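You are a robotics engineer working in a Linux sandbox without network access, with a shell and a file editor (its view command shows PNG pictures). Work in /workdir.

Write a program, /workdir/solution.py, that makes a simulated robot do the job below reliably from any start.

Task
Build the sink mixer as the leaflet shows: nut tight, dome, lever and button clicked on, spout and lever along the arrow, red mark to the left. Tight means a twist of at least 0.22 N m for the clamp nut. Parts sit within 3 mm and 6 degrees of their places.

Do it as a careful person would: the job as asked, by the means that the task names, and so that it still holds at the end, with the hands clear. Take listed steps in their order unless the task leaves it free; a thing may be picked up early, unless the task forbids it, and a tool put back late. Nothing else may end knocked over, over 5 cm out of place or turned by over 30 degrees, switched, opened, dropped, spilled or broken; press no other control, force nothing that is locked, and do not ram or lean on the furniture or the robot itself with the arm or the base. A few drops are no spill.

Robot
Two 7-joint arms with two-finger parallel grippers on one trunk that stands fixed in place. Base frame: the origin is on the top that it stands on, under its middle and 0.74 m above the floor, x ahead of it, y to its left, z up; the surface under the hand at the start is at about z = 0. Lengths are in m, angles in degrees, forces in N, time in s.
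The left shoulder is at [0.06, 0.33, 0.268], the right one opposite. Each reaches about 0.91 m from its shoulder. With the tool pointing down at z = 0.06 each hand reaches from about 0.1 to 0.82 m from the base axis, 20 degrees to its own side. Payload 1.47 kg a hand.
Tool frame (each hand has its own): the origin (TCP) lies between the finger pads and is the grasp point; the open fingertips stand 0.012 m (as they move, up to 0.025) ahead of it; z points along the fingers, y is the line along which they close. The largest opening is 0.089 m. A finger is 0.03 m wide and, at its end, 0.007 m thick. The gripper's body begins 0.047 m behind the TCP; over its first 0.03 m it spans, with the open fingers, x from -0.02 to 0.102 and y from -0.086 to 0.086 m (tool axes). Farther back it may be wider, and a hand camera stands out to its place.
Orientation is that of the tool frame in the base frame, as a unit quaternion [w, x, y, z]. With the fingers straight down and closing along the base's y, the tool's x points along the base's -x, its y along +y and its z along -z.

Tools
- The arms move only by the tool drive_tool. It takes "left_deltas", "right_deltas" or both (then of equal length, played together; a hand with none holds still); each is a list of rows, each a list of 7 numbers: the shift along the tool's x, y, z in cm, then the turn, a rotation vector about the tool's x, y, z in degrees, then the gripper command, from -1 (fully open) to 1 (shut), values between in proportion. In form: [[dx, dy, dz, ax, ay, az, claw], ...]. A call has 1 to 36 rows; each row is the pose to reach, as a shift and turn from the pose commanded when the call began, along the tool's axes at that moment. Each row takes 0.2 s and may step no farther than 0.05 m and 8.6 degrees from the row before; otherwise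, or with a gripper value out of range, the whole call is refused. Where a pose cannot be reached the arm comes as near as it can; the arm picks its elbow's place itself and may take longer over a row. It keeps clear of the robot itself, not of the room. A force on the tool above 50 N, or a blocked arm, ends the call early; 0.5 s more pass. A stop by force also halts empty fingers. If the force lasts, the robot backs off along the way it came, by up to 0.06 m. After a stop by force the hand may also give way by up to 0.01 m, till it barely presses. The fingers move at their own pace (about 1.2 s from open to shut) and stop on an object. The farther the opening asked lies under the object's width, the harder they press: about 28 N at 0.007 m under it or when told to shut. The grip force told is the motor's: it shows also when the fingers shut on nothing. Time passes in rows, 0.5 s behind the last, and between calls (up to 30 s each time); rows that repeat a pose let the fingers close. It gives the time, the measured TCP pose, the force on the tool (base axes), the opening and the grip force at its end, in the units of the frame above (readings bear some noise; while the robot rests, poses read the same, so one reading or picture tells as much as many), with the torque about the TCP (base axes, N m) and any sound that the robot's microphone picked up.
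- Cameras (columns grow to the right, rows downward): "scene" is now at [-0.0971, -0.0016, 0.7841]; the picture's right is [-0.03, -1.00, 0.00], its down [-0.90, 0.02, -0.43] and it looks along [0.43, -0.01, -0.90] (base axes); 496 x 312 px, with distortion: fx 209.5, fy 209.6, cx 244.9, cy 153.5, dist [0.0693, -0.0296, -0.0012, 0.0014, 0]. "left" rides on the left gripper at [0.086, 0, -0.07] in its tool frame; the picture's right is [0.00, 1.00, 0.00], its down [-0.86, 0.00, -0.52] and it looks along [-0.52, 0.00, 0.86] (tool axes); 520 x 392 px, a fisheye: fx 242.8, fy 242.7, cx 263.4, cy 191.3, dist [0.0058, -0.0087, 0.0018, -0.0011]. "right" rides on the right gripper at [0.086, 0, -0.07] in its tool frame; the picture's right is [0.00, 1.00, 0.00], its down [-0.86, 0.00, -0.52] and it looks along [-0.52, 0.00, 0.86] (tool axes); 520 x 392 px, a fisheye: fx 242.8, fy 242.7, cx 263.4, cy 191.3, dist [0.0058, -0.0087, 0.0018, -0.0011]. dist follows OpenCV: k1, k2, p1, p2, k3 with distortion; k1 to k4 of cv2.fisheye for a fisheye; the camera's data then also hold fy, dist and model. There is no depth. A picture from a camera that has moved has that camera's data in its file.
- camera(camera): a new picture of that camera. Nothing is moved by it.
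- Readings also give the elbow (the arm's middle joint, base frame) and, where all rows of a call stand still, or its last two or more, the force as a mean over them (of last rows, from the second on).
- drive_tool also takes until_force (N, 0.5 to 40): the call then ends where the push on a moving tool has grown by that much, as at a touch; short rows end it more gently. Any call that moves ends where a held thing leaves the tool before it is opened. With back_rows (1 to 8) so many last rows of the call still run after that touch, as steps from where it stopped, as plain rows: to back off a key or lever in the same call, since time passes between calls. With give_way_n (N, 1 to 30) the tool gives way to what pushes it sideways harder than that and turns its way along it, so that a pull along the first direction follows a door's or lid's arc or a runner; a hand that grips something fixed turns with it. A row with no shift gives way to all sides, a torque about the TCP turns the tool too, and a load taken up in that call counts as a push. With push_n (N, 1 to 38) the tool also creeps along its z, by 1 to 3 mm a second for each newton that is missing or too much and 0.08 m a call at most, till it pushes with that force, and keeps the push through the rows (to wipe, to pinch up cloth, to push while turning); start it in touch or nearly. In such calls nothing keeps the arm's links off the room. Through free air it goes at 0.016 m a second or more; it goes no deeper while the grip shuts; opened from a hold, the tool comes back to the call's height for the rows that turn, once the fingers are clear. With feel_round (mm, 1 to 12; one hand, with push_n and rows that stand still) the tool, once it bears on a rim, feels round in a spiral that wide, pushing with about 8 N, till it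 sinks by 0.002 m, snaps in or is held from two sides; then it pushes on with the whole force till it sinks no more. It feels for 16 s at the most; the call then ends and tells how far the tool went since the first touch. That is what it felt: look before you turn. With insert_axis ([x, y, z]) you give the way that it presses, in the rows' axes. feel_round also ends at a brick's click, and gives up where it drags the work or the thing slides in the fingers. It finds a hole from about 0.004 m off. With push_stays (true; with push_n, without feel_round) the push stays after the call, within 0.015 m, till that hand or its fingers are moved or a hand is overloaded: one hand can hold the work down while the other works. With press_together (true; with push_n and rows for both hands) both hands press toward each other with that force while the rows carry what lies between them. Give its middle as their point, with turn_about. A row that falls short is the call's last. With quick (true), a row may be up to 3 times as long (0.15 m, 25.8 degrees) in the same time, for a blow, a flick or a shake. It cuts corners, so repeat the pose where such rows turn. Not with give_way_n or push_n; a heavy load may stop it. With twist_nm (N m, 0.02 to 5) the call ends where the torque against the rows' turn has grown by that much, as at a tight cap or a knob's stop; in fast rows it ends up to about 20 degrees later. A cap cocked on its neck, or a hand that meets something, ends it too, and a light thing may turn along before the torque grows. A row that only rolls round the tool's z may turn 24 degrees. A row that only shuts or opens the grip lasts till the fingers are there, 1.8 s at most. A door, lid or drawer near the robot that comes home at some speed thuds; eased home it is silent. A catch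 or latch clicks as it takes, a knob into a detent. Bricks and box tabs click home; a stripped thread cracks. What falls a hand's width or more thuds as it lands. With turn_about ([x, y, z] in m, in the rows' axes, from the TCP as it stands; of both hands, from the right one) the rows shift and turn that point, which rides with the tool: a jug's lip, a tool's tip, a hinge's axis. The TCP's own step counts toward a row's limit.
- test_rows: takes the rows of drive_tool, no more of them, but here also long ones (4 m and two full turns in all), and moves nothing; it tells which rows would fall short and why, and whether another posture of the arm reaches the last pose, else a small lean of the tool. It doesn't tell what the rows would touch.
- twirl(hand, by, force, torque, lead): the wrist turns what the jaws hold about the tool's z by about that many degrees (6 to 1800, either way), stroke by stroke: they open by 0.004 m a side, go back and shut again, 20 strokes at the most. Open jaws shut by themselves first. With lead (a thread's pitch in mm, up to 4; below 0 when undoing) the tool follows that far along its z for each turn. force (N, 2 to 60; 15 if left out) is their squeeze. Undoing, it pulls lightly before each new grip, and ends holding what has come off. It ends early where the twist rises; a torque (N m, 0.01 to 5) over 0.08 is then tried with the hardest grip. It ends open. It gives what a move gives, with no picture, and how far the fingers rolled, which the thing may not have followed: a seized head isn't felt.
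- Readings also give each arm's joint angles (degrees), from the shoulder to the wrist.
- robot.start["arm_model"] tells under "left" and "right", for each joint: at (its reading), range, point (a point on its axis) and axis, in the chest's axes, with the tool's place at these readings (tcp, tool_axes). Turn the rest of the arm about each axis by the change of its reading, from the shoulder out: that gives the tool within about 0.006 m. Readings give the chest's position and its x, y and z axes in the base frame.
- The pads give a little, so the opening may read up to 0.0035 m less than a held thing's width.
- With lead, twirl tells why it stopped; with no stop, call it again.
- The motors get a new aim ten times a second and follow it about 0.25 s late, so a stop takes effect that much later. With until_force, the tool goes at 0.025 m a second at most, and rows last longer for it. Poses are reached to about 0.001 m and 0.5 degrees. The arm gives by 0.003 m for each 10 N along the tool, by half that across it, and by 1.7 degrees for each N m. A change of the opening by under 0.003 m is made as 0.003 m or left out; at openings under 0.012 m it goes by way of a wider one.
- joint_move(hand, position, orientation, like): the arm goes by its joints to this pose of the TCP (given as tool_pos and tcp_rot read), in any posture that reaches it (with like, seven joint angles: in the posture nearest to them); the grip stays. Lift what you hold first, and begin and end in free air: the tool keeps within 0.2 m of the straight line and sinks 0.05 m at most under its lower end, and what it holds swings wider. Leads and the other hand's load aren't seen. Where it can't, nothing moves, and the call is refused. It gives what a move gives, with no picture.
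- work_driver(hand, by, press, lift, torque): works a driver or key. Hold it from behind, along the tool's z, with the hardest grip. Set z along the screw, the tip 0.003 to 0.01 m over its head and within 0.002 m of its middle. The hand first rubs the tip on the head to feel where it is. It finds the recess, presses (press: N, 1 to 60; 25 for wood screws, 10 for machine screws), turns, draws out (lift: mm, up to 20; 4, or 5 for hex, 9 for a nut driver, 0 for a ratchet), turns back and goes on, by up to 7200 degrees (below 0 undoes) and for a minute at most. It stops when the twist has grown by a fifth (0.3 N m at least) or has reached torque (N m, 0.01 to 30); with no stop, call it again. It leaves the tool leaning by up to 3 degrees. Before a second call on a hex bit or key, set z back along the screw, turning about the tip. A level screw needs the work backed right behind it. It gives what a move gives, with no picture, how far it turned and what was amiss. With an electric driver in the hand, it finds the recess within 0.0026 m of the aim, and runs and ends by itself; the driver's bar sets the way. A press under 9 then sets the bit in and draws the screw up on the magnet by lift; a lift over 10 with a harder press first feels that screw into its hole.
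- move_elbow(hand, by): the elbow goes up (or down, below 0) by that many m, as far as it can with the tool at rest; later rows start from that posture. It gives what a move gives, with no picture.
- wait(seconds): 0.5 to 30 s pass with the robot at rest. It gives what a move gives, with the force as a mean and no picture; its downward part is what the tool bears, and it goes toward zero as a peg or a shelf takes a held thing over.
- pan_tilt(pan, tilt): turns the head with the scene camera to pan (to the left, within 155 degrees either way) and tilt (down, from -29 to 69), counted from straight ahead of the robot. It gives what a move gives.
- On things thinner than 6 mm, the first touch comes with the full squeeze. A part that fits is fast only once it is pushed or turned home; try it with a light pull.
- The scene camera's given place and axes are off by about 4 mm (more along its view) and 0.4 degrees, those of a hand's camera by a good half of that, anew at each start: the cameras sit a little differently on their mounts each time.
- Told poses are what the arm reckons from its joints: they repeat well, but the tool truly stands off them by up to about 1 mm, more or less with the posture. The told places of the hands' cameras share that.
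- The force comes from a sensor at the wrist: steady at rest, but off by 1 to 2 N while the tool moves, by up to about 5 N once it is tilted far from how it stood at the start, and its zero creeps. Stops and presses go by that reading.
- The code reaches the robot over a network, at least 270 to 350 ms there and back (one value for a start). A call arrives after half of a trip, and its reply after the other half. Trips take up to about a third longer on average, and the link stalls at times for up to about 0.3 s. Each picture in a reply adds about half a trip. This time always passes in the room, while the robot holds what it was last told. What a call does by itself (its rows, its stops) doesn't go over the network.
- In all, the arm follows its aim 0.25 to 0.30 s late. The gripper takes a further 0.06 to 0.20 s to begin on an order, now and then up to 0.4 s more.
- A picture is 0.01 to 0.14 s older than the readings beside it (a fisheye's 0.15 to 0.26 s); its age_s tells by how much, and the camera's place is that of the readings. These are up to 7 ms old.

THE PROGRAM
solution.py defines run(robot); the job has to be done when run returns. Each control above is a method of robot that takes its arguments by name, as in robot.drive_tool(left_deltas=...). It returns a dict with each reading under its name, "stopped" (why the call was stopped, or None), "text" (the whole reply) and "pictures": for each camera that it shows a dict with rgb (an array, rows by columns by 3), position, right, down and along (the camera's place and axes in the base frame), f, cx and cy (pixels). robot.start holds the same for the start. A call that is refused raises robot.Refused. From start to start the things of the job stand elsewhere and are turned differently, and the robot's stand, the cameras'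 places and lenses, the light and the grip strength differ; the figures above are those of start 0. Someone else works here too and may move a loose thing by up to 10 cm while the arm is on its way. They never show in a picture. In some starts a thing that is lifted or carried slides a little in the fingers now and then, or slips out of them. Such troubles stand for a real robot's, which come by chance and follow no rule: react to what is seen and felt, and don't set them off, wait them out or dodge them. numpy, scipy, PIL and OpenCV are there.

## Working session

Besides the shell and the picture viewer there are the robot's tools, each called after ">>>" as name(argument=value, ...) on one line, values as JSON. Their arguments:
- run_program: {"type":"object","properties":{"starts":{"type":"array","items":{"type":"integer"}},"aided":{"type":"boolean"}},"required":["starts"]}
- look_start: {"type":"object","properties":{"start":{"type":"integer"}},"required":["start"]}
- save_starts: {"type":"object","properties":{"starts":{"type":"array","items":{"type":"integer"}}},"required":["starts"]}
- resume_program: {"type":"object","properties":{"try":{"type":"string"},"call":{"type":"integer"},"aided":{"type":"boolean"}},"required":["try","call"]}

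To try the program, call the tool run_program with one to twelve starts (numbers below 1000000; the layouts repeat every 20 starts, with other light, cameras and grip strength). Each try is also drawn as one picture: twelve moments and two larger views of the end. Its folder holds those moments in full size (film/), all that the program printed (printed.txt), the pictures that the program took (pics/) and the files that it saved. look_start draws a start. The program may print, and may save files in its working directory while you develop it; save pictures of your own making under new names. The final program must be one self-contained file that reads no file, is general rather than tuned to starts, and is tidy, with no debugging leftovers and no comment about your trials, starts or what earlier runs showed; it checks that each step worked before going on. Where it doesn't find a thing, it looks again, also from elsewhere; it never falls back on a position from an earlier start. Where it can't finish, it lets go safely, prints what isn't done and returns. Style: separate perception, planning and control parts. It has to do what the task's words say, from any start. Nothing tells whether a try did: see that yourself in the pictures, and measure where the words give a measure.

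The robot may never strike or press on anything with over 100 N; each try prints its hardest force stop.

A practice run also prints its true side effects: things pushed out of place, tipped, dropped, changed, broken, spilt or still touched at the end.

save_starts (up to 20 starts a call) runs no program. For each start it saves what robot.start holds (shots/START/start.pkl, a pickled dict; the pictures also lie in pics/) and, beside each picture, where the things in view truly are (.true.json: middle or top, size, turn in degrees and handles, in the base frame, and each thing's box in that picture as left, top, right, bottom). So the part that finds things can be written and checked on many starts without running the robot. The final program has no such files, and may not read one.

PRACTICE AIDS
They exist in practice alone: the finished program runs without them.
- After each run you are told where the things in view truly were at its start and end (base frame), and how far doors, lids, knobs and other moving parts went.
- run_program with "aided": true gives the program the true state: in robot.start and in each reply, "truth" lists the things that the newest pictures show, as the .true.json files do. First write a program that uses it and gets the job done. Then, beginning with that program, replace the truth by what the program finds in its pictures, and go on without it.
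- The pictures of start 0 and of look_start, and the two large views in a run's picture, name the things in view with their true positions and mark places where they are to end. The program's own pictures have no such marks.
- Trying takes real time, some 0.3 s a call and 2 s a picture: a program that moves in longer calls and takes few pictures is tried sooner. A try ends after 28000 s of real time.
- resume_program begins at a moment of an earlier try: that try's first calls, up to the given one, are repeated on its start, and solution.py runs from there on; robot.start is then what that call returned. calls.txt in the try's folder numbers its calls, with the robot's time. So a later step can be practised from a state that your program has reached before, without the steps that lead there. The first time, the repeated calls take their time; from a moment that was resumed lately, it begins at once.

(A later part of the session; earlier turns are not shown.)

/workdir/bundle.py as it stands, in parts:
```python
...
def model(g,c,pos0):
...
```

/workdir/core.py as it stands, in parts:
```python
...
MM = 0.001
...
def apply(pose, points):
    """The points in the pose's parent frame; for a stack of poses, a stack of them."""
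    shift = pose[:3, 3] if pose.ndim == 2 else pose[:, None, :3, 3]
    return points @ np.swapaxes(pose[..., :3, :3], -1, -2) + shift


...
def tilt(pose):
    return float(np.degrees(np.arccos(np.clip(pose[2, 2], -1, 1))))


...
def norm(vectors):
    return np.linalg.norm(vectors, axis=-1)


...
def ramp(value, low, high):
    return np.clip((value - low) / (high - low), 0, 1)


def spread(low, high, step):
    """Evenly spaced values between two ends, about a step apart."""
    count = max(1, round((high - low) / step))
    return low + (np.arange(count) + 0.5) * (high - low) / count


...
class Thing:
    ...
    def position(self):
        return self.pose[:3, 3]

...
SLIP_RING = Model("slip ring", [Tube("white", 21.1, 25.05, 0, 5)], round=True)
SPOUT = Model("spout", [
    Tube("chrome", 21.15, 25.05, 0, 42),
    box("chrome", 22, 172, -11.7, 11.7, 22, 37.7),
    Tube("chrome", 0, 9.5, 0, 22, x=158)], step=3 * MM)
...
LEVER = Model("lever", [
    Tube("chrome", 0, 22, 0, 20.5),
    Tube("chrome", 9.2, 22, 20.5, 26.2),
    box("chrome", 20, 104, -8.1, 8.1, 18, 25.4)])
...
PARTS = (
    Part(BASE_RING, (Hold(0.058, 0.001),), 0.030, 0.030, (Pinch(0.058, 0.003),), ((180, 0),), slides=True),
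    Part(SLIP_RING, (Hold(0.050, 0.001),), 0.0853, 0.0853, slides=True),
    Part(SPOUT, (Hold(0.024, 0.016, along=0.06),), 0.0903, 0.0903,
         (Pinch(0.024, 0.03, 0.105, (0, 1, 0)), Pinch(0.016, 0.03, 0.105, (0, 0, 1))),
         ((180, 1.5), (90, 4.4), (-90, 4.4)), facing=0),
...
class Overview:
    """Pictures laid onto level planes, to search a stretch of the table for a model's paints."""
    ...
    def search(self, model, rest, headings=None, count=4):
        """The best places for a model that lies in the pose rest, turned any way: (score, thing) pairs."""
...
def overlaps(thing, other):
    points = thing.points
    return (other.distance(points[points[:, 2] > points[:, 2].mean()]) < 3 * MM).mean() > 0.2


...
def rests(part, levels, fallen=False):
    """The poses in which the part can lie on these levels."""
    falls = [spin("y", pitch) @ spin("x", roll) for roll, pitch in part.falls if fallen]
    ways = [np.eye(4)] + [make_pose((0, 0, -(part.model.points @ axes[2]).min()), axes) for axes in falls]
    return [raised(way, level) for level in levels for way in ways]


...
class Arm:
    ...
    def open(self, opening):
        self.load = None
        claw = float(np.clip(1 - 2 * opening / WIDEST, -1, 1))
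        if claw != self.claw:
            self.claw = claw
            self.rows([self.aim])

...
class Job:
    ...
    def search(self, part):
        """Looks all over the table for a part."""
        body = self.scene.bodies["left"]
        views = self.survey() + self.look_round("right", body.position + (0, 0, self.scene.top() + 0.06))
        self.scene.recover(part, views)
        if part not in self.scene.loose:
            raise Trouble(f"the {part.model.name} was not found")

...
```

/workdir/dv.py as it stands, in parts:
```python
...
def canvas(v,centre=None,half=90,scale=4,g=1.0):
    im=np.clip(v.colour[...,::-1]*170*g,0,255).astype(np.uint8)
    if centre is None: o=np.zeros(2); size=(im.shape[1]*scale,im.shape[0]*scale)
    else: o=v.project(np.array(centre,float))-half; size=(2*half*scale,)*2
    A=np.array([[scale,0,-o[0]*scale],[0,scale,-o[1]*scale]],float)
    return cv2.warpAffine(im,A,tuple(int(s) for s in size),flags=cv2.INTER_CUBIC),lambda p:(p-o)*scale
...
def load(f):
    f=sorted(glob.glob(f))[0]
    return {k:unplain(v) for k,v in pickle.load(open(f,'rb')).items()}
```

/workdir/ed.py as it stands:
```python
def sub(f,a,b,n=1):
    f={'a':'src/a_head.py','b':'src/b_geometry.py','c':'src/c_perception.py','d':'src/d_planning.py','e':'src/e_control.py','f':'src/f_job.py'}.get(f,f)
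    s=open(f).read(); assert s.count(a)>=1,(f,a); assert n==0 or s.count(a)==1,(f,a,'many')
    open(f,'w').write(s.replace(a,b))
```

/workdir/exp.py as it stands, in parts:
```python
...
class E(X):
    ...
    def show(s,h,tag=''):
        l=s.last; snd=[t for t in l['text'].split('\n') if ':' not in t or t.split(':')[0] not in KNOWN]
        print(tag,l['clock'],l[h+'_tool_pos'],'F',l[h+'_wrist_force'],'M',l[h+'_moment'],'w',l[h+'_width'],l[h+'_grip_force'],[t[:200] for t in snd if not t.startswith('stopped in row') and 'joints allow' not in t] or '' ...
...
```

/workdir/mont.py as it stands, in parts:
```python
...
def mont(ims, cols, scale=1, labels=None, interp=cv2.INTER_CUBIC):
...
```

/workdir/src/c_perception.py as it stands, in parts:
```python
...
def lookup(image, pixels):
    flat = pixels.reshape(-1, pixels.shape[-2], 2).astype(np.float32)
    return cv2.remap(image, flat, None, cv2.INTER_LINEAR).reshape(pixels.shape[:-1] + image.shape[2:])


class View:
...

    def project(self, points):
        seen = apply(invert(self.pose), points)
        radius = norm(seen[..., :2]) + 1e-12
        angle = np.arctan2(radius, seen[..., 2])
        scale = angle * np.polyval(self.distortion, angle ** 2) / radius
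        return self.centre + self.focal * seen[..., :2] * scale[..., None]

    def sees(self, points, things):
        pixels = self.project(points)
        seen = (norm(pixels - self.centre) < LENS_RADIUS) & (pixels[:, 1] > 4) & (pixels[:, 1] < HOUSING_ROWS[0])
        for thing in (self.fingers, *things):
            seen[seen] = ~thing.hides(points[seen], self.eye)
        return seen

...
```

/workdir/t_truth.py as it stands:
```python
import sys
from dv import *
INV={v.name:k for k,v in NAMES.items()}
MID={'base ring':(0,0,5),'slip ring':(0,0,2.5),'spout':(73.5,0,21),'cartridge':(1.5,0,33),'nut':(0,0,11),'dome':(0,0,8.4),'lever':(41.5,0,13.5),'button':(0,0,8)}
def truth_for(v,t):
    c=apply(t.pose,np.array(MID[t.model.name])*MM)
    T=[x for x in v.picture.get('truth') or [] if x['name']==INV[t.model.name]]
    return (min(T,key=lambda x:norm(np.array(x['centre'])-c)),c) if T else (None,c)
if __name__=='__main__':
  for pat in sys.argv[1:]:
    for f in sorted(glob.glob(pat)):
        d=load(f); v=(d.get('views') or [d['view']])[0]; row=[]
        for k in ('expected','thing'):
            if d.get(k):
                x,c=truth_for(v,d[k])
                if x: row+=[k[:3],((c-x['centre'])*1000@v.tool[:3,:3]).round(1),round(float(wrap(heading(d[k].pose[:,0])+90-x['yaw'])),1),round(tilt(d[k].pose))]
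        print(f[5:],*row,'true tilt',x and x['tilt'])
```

>>> run_program(starts=[301,302,305,306,309,313], aided=true)

```text
start 301: the program ran to its end; ended at 1076 s after 478 calls; force stops 0; side effects: none; picture: runs/048_start301/film.png
truly, at the start (base frame, m): base ring middle [0.174, -0.083, 0.005], turned -124.0 degrees; slip ring middle [0.234, 0.205, 0.021], turned -66.0 degrees; swivel spout middle [0.475, 0.162, 0.021], turned -9.0 degrees; slip ring middle [0.27, 0.123, 0.021], turned -66.0 degrees; tap cartridge middle [0.48, -0.118, 0.033], turned 81.0 degrees; clamp nut middle [0.232, -0.394, 0.011], turned 175.0 degrees; dome cover middle [0.291, -0.25, 0.008], turned 41.0 degrees; tap lever middle [0.48, -0.306, 0.014], turned -15.0 degrees; index button middle [0.413, -0.238, 0.008], turned 177.0 degrees; ring rest middle [0.252, 0.164, 0.012], turned -66.0 degrees; mixer leaflet middle [0.649, -0.08, 0.133], turned -87.0 degrees
truly, at the end (base frame, m):

start 302: the program ran to its end; ended at 1007 s after 474 calls; force stops 0; side effects: none; picture: runs/048_start302/film.png
truly, at the start (base frame, m): base ring middle [0.495, 0.129, 0.005], turned 0.0 degrees; slip ring middle [0.325, 0.327, 0.021], turned -118.0 degrees; swivel spout middle [0.513, 0.409, 0.021], turned 65.0 degrees; slip ring middle [0.283, 0.248, 0.021], turned -118.0 degrees; tap cartridge middle [0.159, 0.047, 0.033], turned -93.0 degrees; clamp nut middle [0.364, -0.261, 0.011], turned 101.0 degrees; dome cover middle [0.487, 0.019, 0.008], turned -63.0 degrees; tap lever middle [0.459, -0.115, 0.014], turned -100.0 degrees; index button middle [0.317, -0.198, 0.008], turned 5.0 degrees; ring rest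 middle [0.304, 0.287, 0.012], turned -118.0 degrees; mixer leaflet middle [0.661, 0.039, 0.133], turned -91.0 degrees
truly, at the end (base frame, m):

start 305: the program ran to its end; ended at 1001 s after 466 calls; force stops 0; side effects: none; picture: runs/048_start305/film.png
truly, at the start (base frame, m): base ring middle [0.46, 0.152, 0.005], turned -139.0 degrees; slip ring middle [0.215, 0.333, 0.021], turned -63.0 degrees; swivel spout middle [0.493, 0.309, 0.021], turned -162.0 degrees; slip ring middle [0.257, 0.253, 0.021], turned -63.0 degrees; tap cartridge middle [0.22, -0.186, 0.033], turned -91.0 degrees; clamp nut middle [0.24, -0.279, 0.011], turned 99.0 degrees; dome cover middle [0.229, -0.036, 0.008], turned 9.0 degrees; tap lever middle [0.431, -0.146, 0.014], turned 74.0 degrees; index button middle [0.404, -0.376, 0.008], turned -142.0 degrees; mixer leaflet middle [0.647, -0.06, 0.133], turned -85.0 degrees; ring rest middle [0.236, 0.293, 0.012], turned -63.0 degrees
truly, at the end (base frame, m):

start 306: the program ran to its end; ended at 1038 s after 468 calls; force stops 0; side effects: tap slip on the floor; tap nut was dropped, not set down; tap cartridge was dropped, not set down; tap lever was dropped, not set down; picture: runs/048_start306/film.png
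truly, at the start (base frame, m): base ring middle [0.14, 0.11, 0.005], turned 73.0 degrees; slip ring middle [0.265, 0.242, 0.021], turned -96.0 degrees; swivel spout middle [0.421, 0.192, 0.021], turned 8.0 degrees; slip ring middle [0.256, 0.152, 0.021], turned -96.0 degrees; tap cartridge middle [0.075, -0.162, 0.033], turned 74.0 degrees; clamp nut middle [0.198, -0.415, 0.011], turned -41.0 degrees; dome cover middle [0.462, -0.073, 0.008], turned -38.0 degrees; tap lever middle [0.423, -0.259, 0.014], turned 21.0 degrees; index button middle [0.301, -0.302, 0.008], turned -110.0 degrees; mixer leaflet middle [0.615, -0.063, 0.133], turned -90.0 degrees; ring rest middle [0.261, 0.197, 0.012], turned -96.0 degrees
truly, at the end (base frame, m): base ring middle [0.154, 0.006, 0.005], turned 41.0 degrees; slip ring middle [0.294, 0.096, 0.007], turned -95.0 degrees; swivel spout middle [0.408, 0.171, 0.021], turned 1.0 degrees; tap cartridge middle [0.126, -0.079, 0.017], turned 46.0 degrees; clamp nut middle [0.273, -0.165, 0.023], turned 10.0 degrees; dome cover middle [0.451, -0.033, 0.008], turned -139.0 degrees; tap lever middle [0.359, -0.151, 0.031], turned 4.0 degrees; index button middle [0.288, -0.269, 0.008], turned -11.0 degrees; mixer leaflet middle [0.615, -0.063, 0.133], turned -90.0 degrees; ring rest middle [0.261, 0.197, 0.012], turned -96.0 degrees

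start 309: the program ran to its end; ended at 1016 s after 470 calls; force stops 0; side effects: none; picture: runs/048_start309/film.png
truly, at the start (base frame, m): base ring middle [0.174, -0.06, 0.005], turned 56.0 degrees; slip ring middle [0.358, 0.304, 0.021], turned -101.0 degrees; swivel spout middle [0.58, 0.329, 0.021], turned -109.0 degrees; slip ring middle [0.342, 0.216, 0.021], turned -101.0 degrees; tap cartridge middle [0.449, 0.048, 0.033], turned -38.0 degrees; clamp nut middle [0.27, -0.347, 0.011], turned 149.0 degrees; dome cover middle [0.383, -0.403, 0.008], turned -138.0 degrees; tap lever middle [0.47, -0.261, 0.014], turned 101.0 degrees; index button middle [0.334, -0.321, 0.008], turned 3.0 degrees; ring rest middle [0.35, 0.26, 0.012], turned -101.0 degrees; mixer leaflet middle [0.656, 0.016, 0.133], turned -90.0 degrees
truly, at the end (base frame, m):

start 313: the program ran to its end; ended at 929 s after 427 calls; force stops 0; side effects: none; picture: runs/048_start313/film.png
truly, at the start (base frame, m): base ring middle [0.172, 0.169, 0.005], turned 52.0 degrees; slip ring middle [0.333, 0.385, 0.021], turned -102.0 degrees; swivel spout middle [0.441, 0.274, 0.021], turned 9.0 degrees; slip ring middle [0.315, 0.297, 0.021], turned -102.0 degrees; tap cartridge middle [0.13, 0.028, 0.033], turned 60.0 degrees; clamp nut middle [0.072, -0.2, 0.011], turned 166.0 degrees; dome cover middle [0.391, -0.22, 0.008], turned -48.0 degrees; tap lever middle [0.424, -0.078, 0.014], turned 116.0 degrees; index button middle [0.238, -0.213, 0.008], turned -158.0 degrees; mixer leaflet middle [0.609, 0.05, 0.133], turned -90.0 degrees; ring rest middle [0.324, 0.341, 0.012], turned -102.0 degrees
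truly, at the end (base frame, m):
```

```bash
cd /workdir; cat > t7.py <<'E'
from t_truth import *
def true_of(d):
    name=INV[d['lost'].model.name]; T={}
    for v in d['views']:
        for x in v.picture.get('truth') or []:
            if x['name']==name: T[tuple(x['centre'])]=x
    T=list(T.values())
    if name=='slip ring':
        o=[t for t in d['others'] if t.model is SLIP_RING]
        T=[x for x in T if all(norm(np.array(x['centre'])-t.position)>.01 for t in o)]
    return min(T,key=lambda x:norm(np.array(x['centre'][:2])-d['lost'].position[:2])) if T else None
if __name__=='__main__':
  ims=[];lab=[]
  for f in sorted(glob.glob('runs/048*/*drop*'),key=lambda f:f.split('drop')[1]):
    d=load(f); x=true_of(d); b=d['others'][0].position
    if not x: print(f[14:],'gone',((d['lost'].position-b)*1000).round()); continue
    c=np.array(x['centre'])
    print(f[14:-4],'from',((d['lost'].position-b)*1000).round(),'at',((c-b)*1000).round(),'tilt',x['tilt'],x['foot_top_z'])
    V=sorted(d['views'],key=lambda v:norm(v.eye-c)/(v.sees(c[None]+(0,0,.01),d['others'][1:]).mean()+.01))
    h=60 if d['lost'].model in (SPOUT,LEVER) else 40
    ims.append(cv2.resize(canvas(V[0],c,h,2)[0],(140,140))); lab.append(f[14:17]+f[22:][5:-4][:6]+' %d'%x['tilt'])
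  cv2.imwrite('v/show.png',mont(ims,9,1,lab))
E
python3 t7.py; grep TROUBLE runs/048*/log.txt
```

```text
306/003_drop_base_ring from [-17.  16. 175.] at [-156.   57.    5.] tilt 0 [0.0, 0.01]
301/003_drop_base_ring from [-117.  -21.   95.] at [-139.  -21.    5.] tilt 180 [0.0, 0.01]
305/003_drop_base_ring from [ 87. 132. 105.] at [ 88. 133.   5.] tilt 0 [0.0, 0.01]
313/003_drop_base_ring from [-35.  30. 175.] at [-98.  96.  23.] tilt 134 [-0.01, 0.055]
309/003_drop_base_ring from [  0.  -0. 165.] at [ 1.  1. 83.] tilt 17 [0.068, 0.098]
302/003_drop_base_ring from [135.  79. 145.] at [135.  80.   5.] tilt 0 [0.0, 0.01]
306/027_drop_button from [  -6. -137.   36.] at [ -22. -218.    8.] tilt 90 [0.0, 0.016]
301/028_drop_button.pkl gone [  4. -15. 165.]
305/027_drop_button.pkl gone [  17. -140.   55.]
313/025_drop_button.pkl gone [-28. -95. 154.]
309/027_drop_button.pkl gone [  -9. -123.   54.]
302/028_drop_button.pkl gone [ -18. -103.  105.]
306/015_drop_cartridge from [-23. -10. 164.] at [-184.  -28.   17.] tilt 90 [-0.009, 0.042]
301/016_drop_cartridge from [ 49. -28. 165.] at [65. 18. 49.] tilt 90 [0.03, 0.068]
305/015_drop_cartridge from [-69. -91.  55.] at [ -67. -161.   18.] tilt 90 [-0.001, 0.036]
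313/013_drop_cartridge from [-77.  -9.  84.] at [-48.  42.  48.] tilt 90 [0.023, 0.074]
309/015_drop_cartridge from [ 52.  28. 155.] at [24. 75. 48.] tilt 90 [0.03, 0.065]
302/016_drop_cartridge.pkl gone [-124.   -0.   55.]
306/021_drop_dome from [ 87. -12. 165.] at [141.  18.   8.] tilt 180 [0.0, 0.017]
301/022_drop_dome.pkl gone [ -0.   0. 165.]
305/021_drop_dome.pkl gone [-87. -23. 115.]
313/019_drop_dome.pkl gone [  54. -179.   94.]
309/021_drop_dome.pkl gone [  5. -95.  55.]
302/022_drop_dome.pkl gone [ 84. -21. 145.]
306/024_drop_lever from [ 42. -73. 175.] at [  49. -100.   31.] tilt 34 [-0.016, 0.077]
301/025_drop_lever.pkl gone [ 23. -39. 165.]
305/024_drop_lever.pkl gone [ 18.  -7. 165.]
313/022_drop_lever.pkl gone [ 23. -44. 165.]
309/024_drop_lever.pkl gone [ 20. -73. 165.]
302/025_drop_lever.pkl gone [ 46. -57. 165.]
306/018_drop_nut from [-21. -68. 175.] at [ -36. -113.   24.] tilt 111 [-0.012, 0.059]
301/019_drop_nut.pkl gone [ -9. -22. 165.]
305/018_drop_nut from [ -46. -107.  165.] at [ -26. -168.   11.] tilt 180 [0.0, 0.022]
313/016_drop_nut.pkl gone [-86. -89. 125.]
309/018_drop_nut from [-23. -92. 155.] at [-131. -132.   11.] tilt 180 [0.0, 0.022]
302/019_drop_nut.pkl gone [   2. -119.  105.]
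306/006_drop_slip_ring from [ -4.  17. 173.] at [-1577.   904.  -715.] tilt 90 [-0.744, -0.686]
306/012_drop_slip_ring from [-22. 145. 113.] at [-16. 147.   7.] tilt 10 [-0.002, 0.016]
301/006_drop_slip_ring from [-74. 149. 103.] at [-94. 127.  14.] tilt 29 [-0.005, 0.033]
301/012_drop_slip_ring from [-56. 108.  92.] at [-101.  125.    8.] tilt 13 [-0.002, 0.018]
305/006_drop_slip_ring from [-19.  46. 173.] at [-25.  57.  33.] tilt 0 [0.03, 0.035]
305/012_drop_slip_ring from [-68. 155.  93.] at [-31. 190.   3.] tilt 180 [0.0, 0.005]
313/006_drop_slip_ring.pkl gone [  4.  47. 173.]
309/006_drop_slip_ring from [-14. 167.  93.] at [-25. 131.   5.] tilt 175 [-0.001, 0.01]
309/012_drop_slip_ring from [ -2. 140. 143.] at [ 11. 144.   8.] tilt 14 [0.0, 0.017]
302/006_drop_slip_ring from [-17.  44. 173.] at [-23.  54.  33.] tilt 180 [0.03, 0.035]
302/012_drop_slip_ring.pkl gone [-14. 115. 103.]
306/009_drop_spout from [ 95. 296. 105.] at [ 98. 222.  21.] tilt 0 [0.0, 0.042]
301/009_drop_spout from [ 75. 152.  56.] at [ 20. 110.  38.] tilt 10 [0.0, 0.076]
305/009_drop_spout from [60. 75. 55.] at [-11. 105.  40.] tilt 12 [-0.001, 0.082]
313/009_drop_spout.pkl gone [ 86. 198. 195.]
309/009_drop_spout from [145. 152. 115.] at [ 76. 171.  26.] tilt 3 [0.0, 0.051]
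302/009_drop_spout.pkl gone [ 46. 176.  85.]
runs/048_start313/log.txt:TROUBLE the left arm was stopped: it fell short
```

View /workdir/v/show.png

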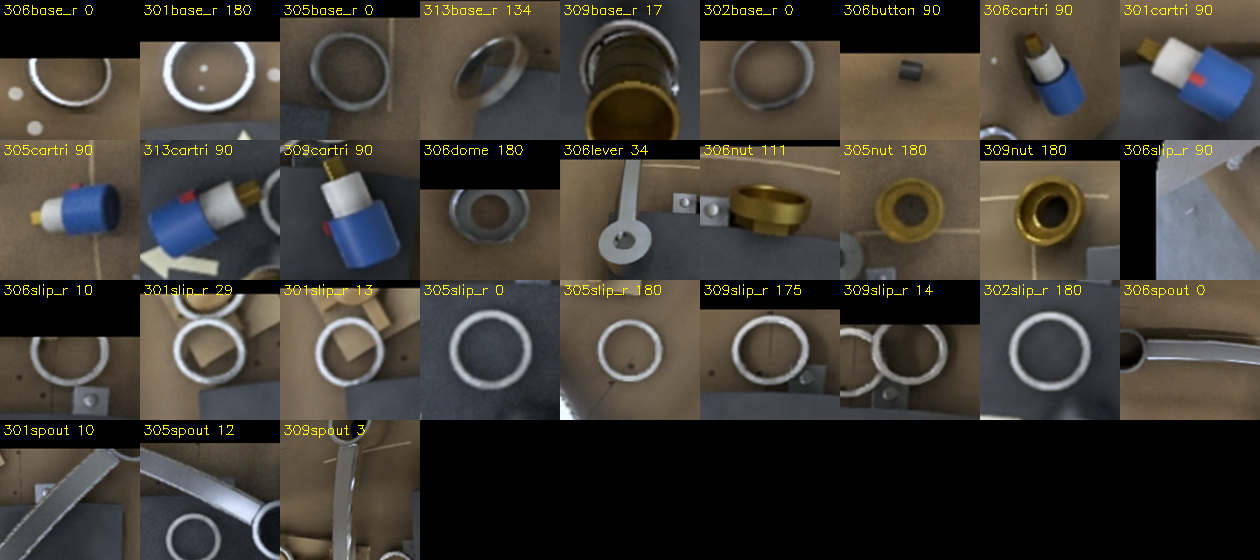

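```bash
cd /workdir; cat > t8.py <<'E'
from t_truth import *
for f in sorted(glob.glob('runs/048_start30[12]/*drop*')):
    d=load(f); print(f[14:],[len(v.picture.get('truth') or []) for v in d['views']])
d=load('runs/048_start302/025*')
cv2.imwrite('v/show.png',mont([cv2.resize(canvas(v,None,scale=1)[0],(390,294)) for v in d['views'][4:12:1]][::1][:6]+[cv2.resize(cv2.imread(f),(390,294)) for f in sorted(glob.glob('runs/048_start302/film/*'))[-4:-1]],3,1,['']*9))
E
python3 t8.py
```

```text
301/003_drop_base_ring.pkl [10, 10, 10, 11, 10, 10, 10, 11, 11, 11, 11, 11]
301/006_drop_slip_ring.pkl [11, 10, 10, 11, 10, 10, 10, 11, 11, 11, 11, 11]
301/009_drop_spout.pkl [10, 10, 10, 11, 10, 10, 10, 11, 11, 11, 11, 11]
301/012_drop_slip_ring.pkl [10, 10, 10, 11, 10, 10, 10, 11, 11, 11, 11, 11]
301/016_drop_cartridge.pkl [11, 10, 10, 11, 10, 10, 10, 11, 11, 11, 11, 11]
301/019_drop_nut.pkl [0, 0, 0, 0, 0, 0, 0, 0, 0, 0, 0, 0]
301/022_drop_dome.pkl [0, 0, 0, 0, 0, 0, 0, 0, 0, 0, 0, 0]
301/025_drop_lever.pkl [0, 0, 0, 0, 0, 0, 0, 0, 0, 0, 0, 0]
301/028_drop_button.pkl [0, 0, 0, 0, 0, 0, 0, 0, 0, 0, 0, 0]
302/003_drop_base_ring.pkl [11, 10, 11, 11, 11, 10, 10, 11, 11, 11, 11, 11]
302/006_drop_slip_ring.pkl [11, 10, 11, 11, 11, 10, 10, 11, 11, 11, 11, 11]
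302/009_drop_spout.pkl [0, 0, 0, 0, 0, 0, 0, 0, 0, 0, 0, 0]
302/012_drop_slip_ring.pkl [0, 0, 0, 0, 0, 0, 0, 0, 0, 0, 0, 0]
302/016_drop_cartridge.pkl [0, 0, 0, 0, 0, 0, 0, 0, 0, 0, 0, 0]
302/019_drop_nut.pkl [0, 0, 0, 0, 0, 0, 0, 0, 0, 0, 0, 0]
302/022_drop_dome.pkl [0, 0, 0, 0, 0, 0, 0, 0, 0, 0, 0, 0]
302/025_drop_lever.pkl [0, 0, 0, 0, 0, 0, 0, 0, 0, 0, 0, 0]
302/028_drop_button.pkl [0, 0, 0, 0, 0, 0, 0, 0, 0, 0, 0, 0]
```

View /workdir/v/show.png

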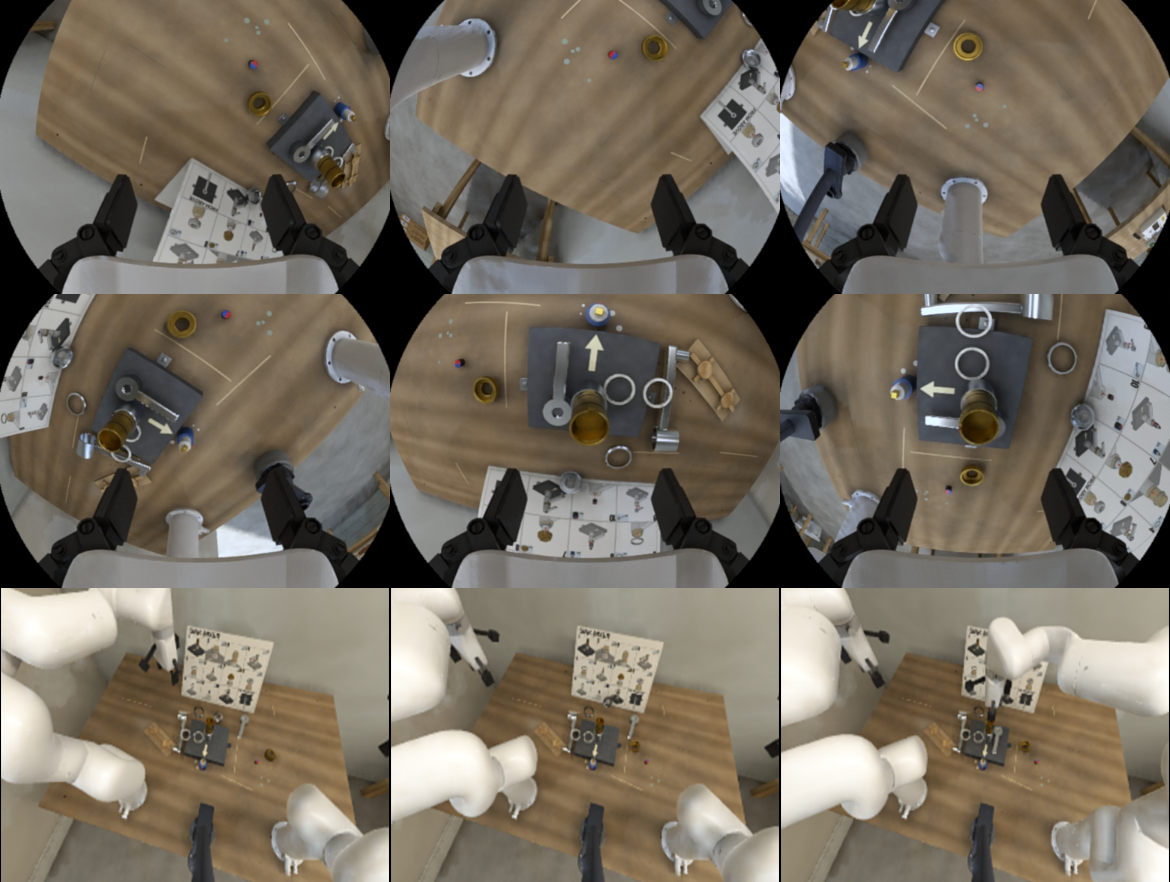

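```bash
cd /workdir; cat > t9.py <<'E'
"candidates of all drops -> cache"
from t7 import *
import core,time
core.LOG=lambda *a:None
def run(r):
    extra=[]
    for f in sorted(glob.glob(r+'/*drop*')):
        d=load(f); m=d['lost'].model; part=next(p for p in PARTS if p.model is m)
        c=d['lost'].position[:2]
        ov=Overview(d['views'],np.maximum(c-.38,(-.1,-.75)),np.minimum(c+.38,(.85,.75)),3*MM,[t for t in d['others'] if t.model not in [p.model for p in PARTS]])
        t0=time.time()
        found=[p for rest in rests(part,(0,.015,.03),True) for p in ov.search(m,rest,count=6)]
        found=[(s,t) for s,t in sorted(found,key=lambda p:-p[0]) if not any(overlaps(t,o) for o in d['others'])][:12]
        x=true_of(d)
        mid=lambda t: apply(t.pose,np.array(MID[m.name])*MM)
        print(f[14:-4],x and x['tilt'],round(time.time()-t0),[(round(s,2),round(tilt(t.pose)),round(norm(mid(t)-x['centre'])*1000) if x else None) for s,t in found[:6]],flush=True)
        pickle.dump([(s,t.pose) for s,t in found],open(f[:-4].replace('drop','cands')+'.pkl','wb'))
for r in sys.argv[1:]: run(r)
E
(python3 t9.py runs/048_start30[125] > v/a.txt &  python3 t9.py runs/048_start30[69] runs/048_start313 > v/b.txt; wait); sort -t_ -k3 v/a.txt v/b.txt | sed 's/, None//g; s/_drop//' | cut -c1-150
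```

```text
305/003_base_ring 0 1 [(0.76, 180, 2), (0.73, 0, 2), (0.31, 0, 291), (0.29, 180, 291), (0.28, 0, 120), (0.28, 0, 169)]
302/003_base_ring 0 1 [(0.79, 0, 1), (0.78, 180, 3), (0.61, 0, 331), (0.49, 180, 331), (0.37, 0, 443), (0.35, 0, 437)]
306/003_base_ring 0 1 [(0.79, 0, 2), (0.75, 180, 1), (0.31, 180, 390), (0.29, 0, 390), (0.29, 0, 405), (0.29, 0, 94)]
313/003_base_ring 134 1 [(0.33, 0, 344), (0.3, 180, 344), (0.28, 0, 315), (0.26, 0, 326), (0.26, 180, 309), (0.25, 180, 326)]
309/003_base_ring 17 1 [(0.56, 0, 446), (0.48, 180, 448), (0.32, 0, 215), (0.31, 0, 220), (0.31, 180, 215), (0.31, 0, 286)]
301/003_base_ring 180 1 [(0.95, 180, 2), (0.91, 0, 2), (0.45, 0, 16), (0.44, 180, 16), (0.31, 0, 117), (0.31, 0, 336)]
306/027_button 90 3 [(0.52, 180, 290), (0.49, 90, 108), (0.43, 90, 261), (0.42, 180, 277), (0.41, 180, 261), (0.4, 180, 347)]
302/028_button None 2 [(0.63, 180), (0.62, 180), (0.6, 180), (0.59, 180), (0.57, 180), (0.56, 180)]
309/027_button None 2 [(0.68, 180), (0.66, 180), (0.61, 180), (0.6, 180), (0.6, 90), (0.59, 180)]
313/025_button None 2 [(0.75, 180), (0.73, 0), (0.7, 90), (0.69, 180), (0.65, 90), (0.6, 180)]
301/028_button None 2 [(0.86, 180), (0.73, 90), (0.59, 180), (0.53, 90), (0.52, 180), (0.52, 180)]
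305/027_button None 3 [(0.61, 180), (0.58, 180), (0.57, 180), (0.53, 90), (0.53, 180), (0.51, 90)]
313/013_cartridge 90 6 [(0.77, 90, 4), (0.71, 90, 15), (0.61, 90, 35), (0.61, 90, 42), (0.57, 90, 32), (0.54, 90, 25)]
301/016_cartridge 90 6 [(0.85, 90, 2), (0.75, 90, 16), (0.52, 90, 40), (0.52, 90, 35), (0.51, 90, 28), (0.51, 90, 23)]
305/015_cartridge 90 7 [(0.84, 90, 1), (0.61, 90, 16), (0.54, 90, 34), (0.53, 90, 24), (0.5, 90, 21), (0.45, 0, 24)]
309/015_cartridge 90 7 [(0.88, 90, 1), (0.79, 90, 15), (0.55, 90, 33), (0.54, 90, 26), (0.53, 90, 38), (0.52, 90, 30)]
306/015_cartridge 90 8 [(0.84, 90, 4), (0.61, 90, 22), (0.52, 90, 33), (0.51, 90, 24), (0.48, 90, 23), (0.41, 90, 39)]
302/016_cartridge None 6 [(0.5, 0), (0.34, 90), (0.3, 90), (0.29, 0), (0.29, 0), (0.28, 0)]
306/021_dome 180 3 [(0.8, 180, 1), (0.64, 0, 1), (0.61, 180, 195), (0.51, 180, 17), (0.45, 180, 192), (0.44, 0, 204)]
302/022_dome None 3 [(0.58, 180), (0.57, 0), (0.54, 180), (0.48, 0), (0.46, 180), (0.46, 0)]
305/021_dome None 3 [(0.6, 180), (0.52, 180), (0.5, 0), (0.43, 180), (0.41, 0), (0.4, 0)]
309/021_dome None 3 [(0.7, 180), (0.61, 0), (0.6, 180), (0.49, 0), (0.43, 180), (0.41, 0)]
301/022_dome None 3 [(0.84, 0), (0.61, 180), (0.59, 180), (0.49, 0), (0.47, 0), (0.45, 180)]
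313/019_dome None 3 [(0.84, 180), (0.75, 0), (0.64, 180), (0.6, 0), (0.58, 180), (0.5, 180)]
306/024_lever 34 15 [(0.71, 0, 290), (0.67, 180, 293), (0.67, 0, 165), (0.66, 180, 167), (0.65, 0, 311), (0.65, 0, 174)]
301/025_lever None 11 [(0.68, 0), (0.67, 180), (0.67, 0), (0.66, 0), (0.64, 0), (0.64, 0)]
309/024_lever None 11 [(0.72, 180), (0.7, 180), (0.7, 0), (0.67, 180), (0.66, 180), (0.66, 0)]
302/025_lever None 11 [(0.76, 180), (0.76, 180), (0.73, 180), (0.7, 180), (0.69, 0), (0.68, 180)]
313/022_lever None 11 [(0.9, 180), (0.81, 0), (0.75, 180), (0.74, 0), (0.73, 0), (0.69, 180)]
305/024_lever None 12 [(0.74, 180), (0.72, 180), (0.7, 180), (0.69, 180), (0.68, 0), (0.65, 0)]
306/018_nut 111 5 [(0.7, 90, 4), (0.48, 90, 16), (0.4, 0, 4), (0.39, 180, 23), (0.37, 0, 23), (0.37, 0, 19)]
309/018_nut 180 5 [(0.83, 180, 4), (0.81, 0, 0), (0.61, 180, 16), (0.59, 0, 16), (0.45, 90, 16), (0.38, 180, 33)]
305/018_nut 180 6 [(0.84, 180, 3), (0.83, 0, 1), (0.58, 180, 15), (0.54, 0, 15), (0.48, 90, 15), (0.43, 180, 30)]
313/016_nut None 5 [(0.8, 180), (0.79, 0), (0.68, 180), (0.67, 0), (0.59, 90), (0.55, 180)]
302/019_nut None 6 [(0.83, 0), (0.79, 180), (0.55, 180), (0.5, 0), (0.46, 90), (0.42, 180)]
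301/019_nut None 7 [(0.79, 180), (0.78, 0), (0.63, 180), (0.6, 0), (0.45, 90), (0.41, 180)]
305/006_slip_ring 0 1 [(0.87, 0, 2), (0.48, 0, 292), (0.35, 0, 214), (0.35, 0, 315), (0.33, 0, 210), (0.3, 0, 253)]
306/012_slip_ring 10 1 [(0.63, 0, 5), (0.36, 0, 231), (0.34, 0, 343), (0.32, 0, 270), (0.32, 0, 231), (0.31, 0, 242)]
301/012_slip_ring 13 1 [(0.63, 0, 81), (0.38, 0, 11), (0.35, 0, 305), (0.32, 0, 150), (0.32, 0, 281), (0.32, 0, 397)]
309/012_slip_ring 14 1 [(0.63, 0, 42), (0.46, 0, 6), (0.37, 0, 201), (0.33, 0, 298), (0.31, 0, 197), (0.31, 0, 224)]
309/006_slip_ring 175 1 [(0.46, 0, 242), (0.37, 0, 175), (0.35, 0, 251), (0.33, 0, 242), (0.32, 0, 231), (0.32, 0, 234)]
305/012_slip_ring 180 1 [(0.85, 0, 2), (0.81, 0, 136), (0.34, 0, 429), (0.31, 0, 251), (0.29, 0, 173), (0.29, 0, 269)]
302/006_slip_ring 180 1 [(0.93, 0, 1), (0.33, 0, 278), (0.33, 0, 219), (0.33, 0, 233), (0.32, 0, 45), (0.31, 0, 344)]
301/006_slip_ring 29 1 [(0.52, 0, 4), (0.46, 0, 155), (0.36, 0, 285), (0.34, 0, 295), (0.33, 0, 50), (0.32, 0, 270)]
306/006_slip_ring 90 1 [(0.37, 0, 2073), (0.33, 0, 1816), (0.33, 0, 2181), (0.31, 0, 2130), (0.3, 0, 2085), (0.3, 0, 2055)]
313/006_slip_ring None 1 [(0.73, 0), (0.33, 0), (0.3, 0), (0.29, 0), (0.27, 0), (0.26, 0)]
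302/012_slip_ring None 1 [(0.76, 0), (0.74, 0), (0.35, 0), (0.32, 0), (0.31, 0), (0.29, 0)]
306/009_spout 0 14 [(0.86, 0, 2), (0.84, 178, 14), (0.8, 178, 51), (0.8, 0, 45), (0.78, 178, 3), (0.75, 178, 44)]
301/009_spout 10 15 [(0.78, 178, 170), (0.75, 178, 189), (0.75, 178, 169), (0.73, 178, 173), (0.73, 178, 179), (0.73, 178, 173)]
305/009_spout 12 14 [(0.71, 178, 198), (0.7, 178, 231), (0.69, 178, 206), (0.68, 178, 330), (0.67, 178, 50), (0.67, 178, 11)]
309/009_spout 3 14 [(0.87, 0, 5), (0.76, 0, 39), (0.72, 178, 123), (0.7, 178, 294), (0.7, 178, 128), (0.69, 0, 57)]
302/009_spout None 15 [(0.88, 90), (0.71, 178), (0.71, 178), (0.7, 178), (0.7, 178), (0.69, 178)]
313/009_spout None 16 [(0.68, 90), (0.68, 90), (0.66, 178), (0.65, 178), (0.65, 178), (0.64, 178)]
```

```bash
cd /workdir; cat > e1.py <<'E'
from ed import sub
sub('c','''    def project(self, points):''','''    def stress_changes(self, earlier):
        """Fades the paints wherever the picture is like an earlier one from the same place."""
        table = np.c_[list(product(spread(0, 0.7, 0.05), spread(-0.6, 0.6, 0.05))), np.zeros(14 * 24)]
        table = table[self.sees(table, ())]
        drift = cv2.estimateAffine2D(earlier.project(table), self.project(table))[0]
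        now, then = (np.log(cv2.GaussianBlur(view.colour, (0, 0), 0.8) + 0.05) for view in (self, earlier))
        change = now - cv2.warpAffine(then, drift, now.shape[1::-1])
        change -= np.median(lookup(change, self.project(table)), 0)
        change = abs(change[..., 1]) + 2 * abs(change[..., 2] - change[..., 0])
        self.paints = (self.paints * (0.3 + 0.7 * ramp(change, 0.15, 0.35))[..., None]).astype(np.uint8)
        return change  # dev

    def project(self, points):''')
E
python3 e1.py; python3 build.py; cat > t10.py <<'E'
from t7 import *
def gated(f):
    r=os.path.dirname(f); fs=[glob.glob(r+'/000*')[0]]+sorted(glob.glob(r+'/*drop*')); k=fs.index(f); d=load(f)
    if k<3: return d,None
    ref=load(fs[k-3])['views'][:8]
    return d,[v.stress_changes(e) for v,e in zip(d['views'],ref)]
if __name__=='__main__':
    ims=[]
    for f,i in (('runs/048_start302/025_drop_lever.pkl',7),('runs/048_start305/009_drop_spout.pkl',3),('runs/048_start306/027_drop_button.pkl',6)):
        d,C=gated(f); v=d['views'][i]
        ims+=[canvas(v,None,scale=1)[0][:330],cv2.cvtColor((ramp(C[i],.15,.35)*255).astype(np.uint8),8)[:330],cv2.cvtColor(v.paints[:330,:,7 if i==6 else 0],8)]
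    cv2.imwrite('v/show.png',mont([cv2.resize(i,(416,264)) for i in ims],3,1,['']*9))
E
python3 t10.py
```

```text
(no output)
```

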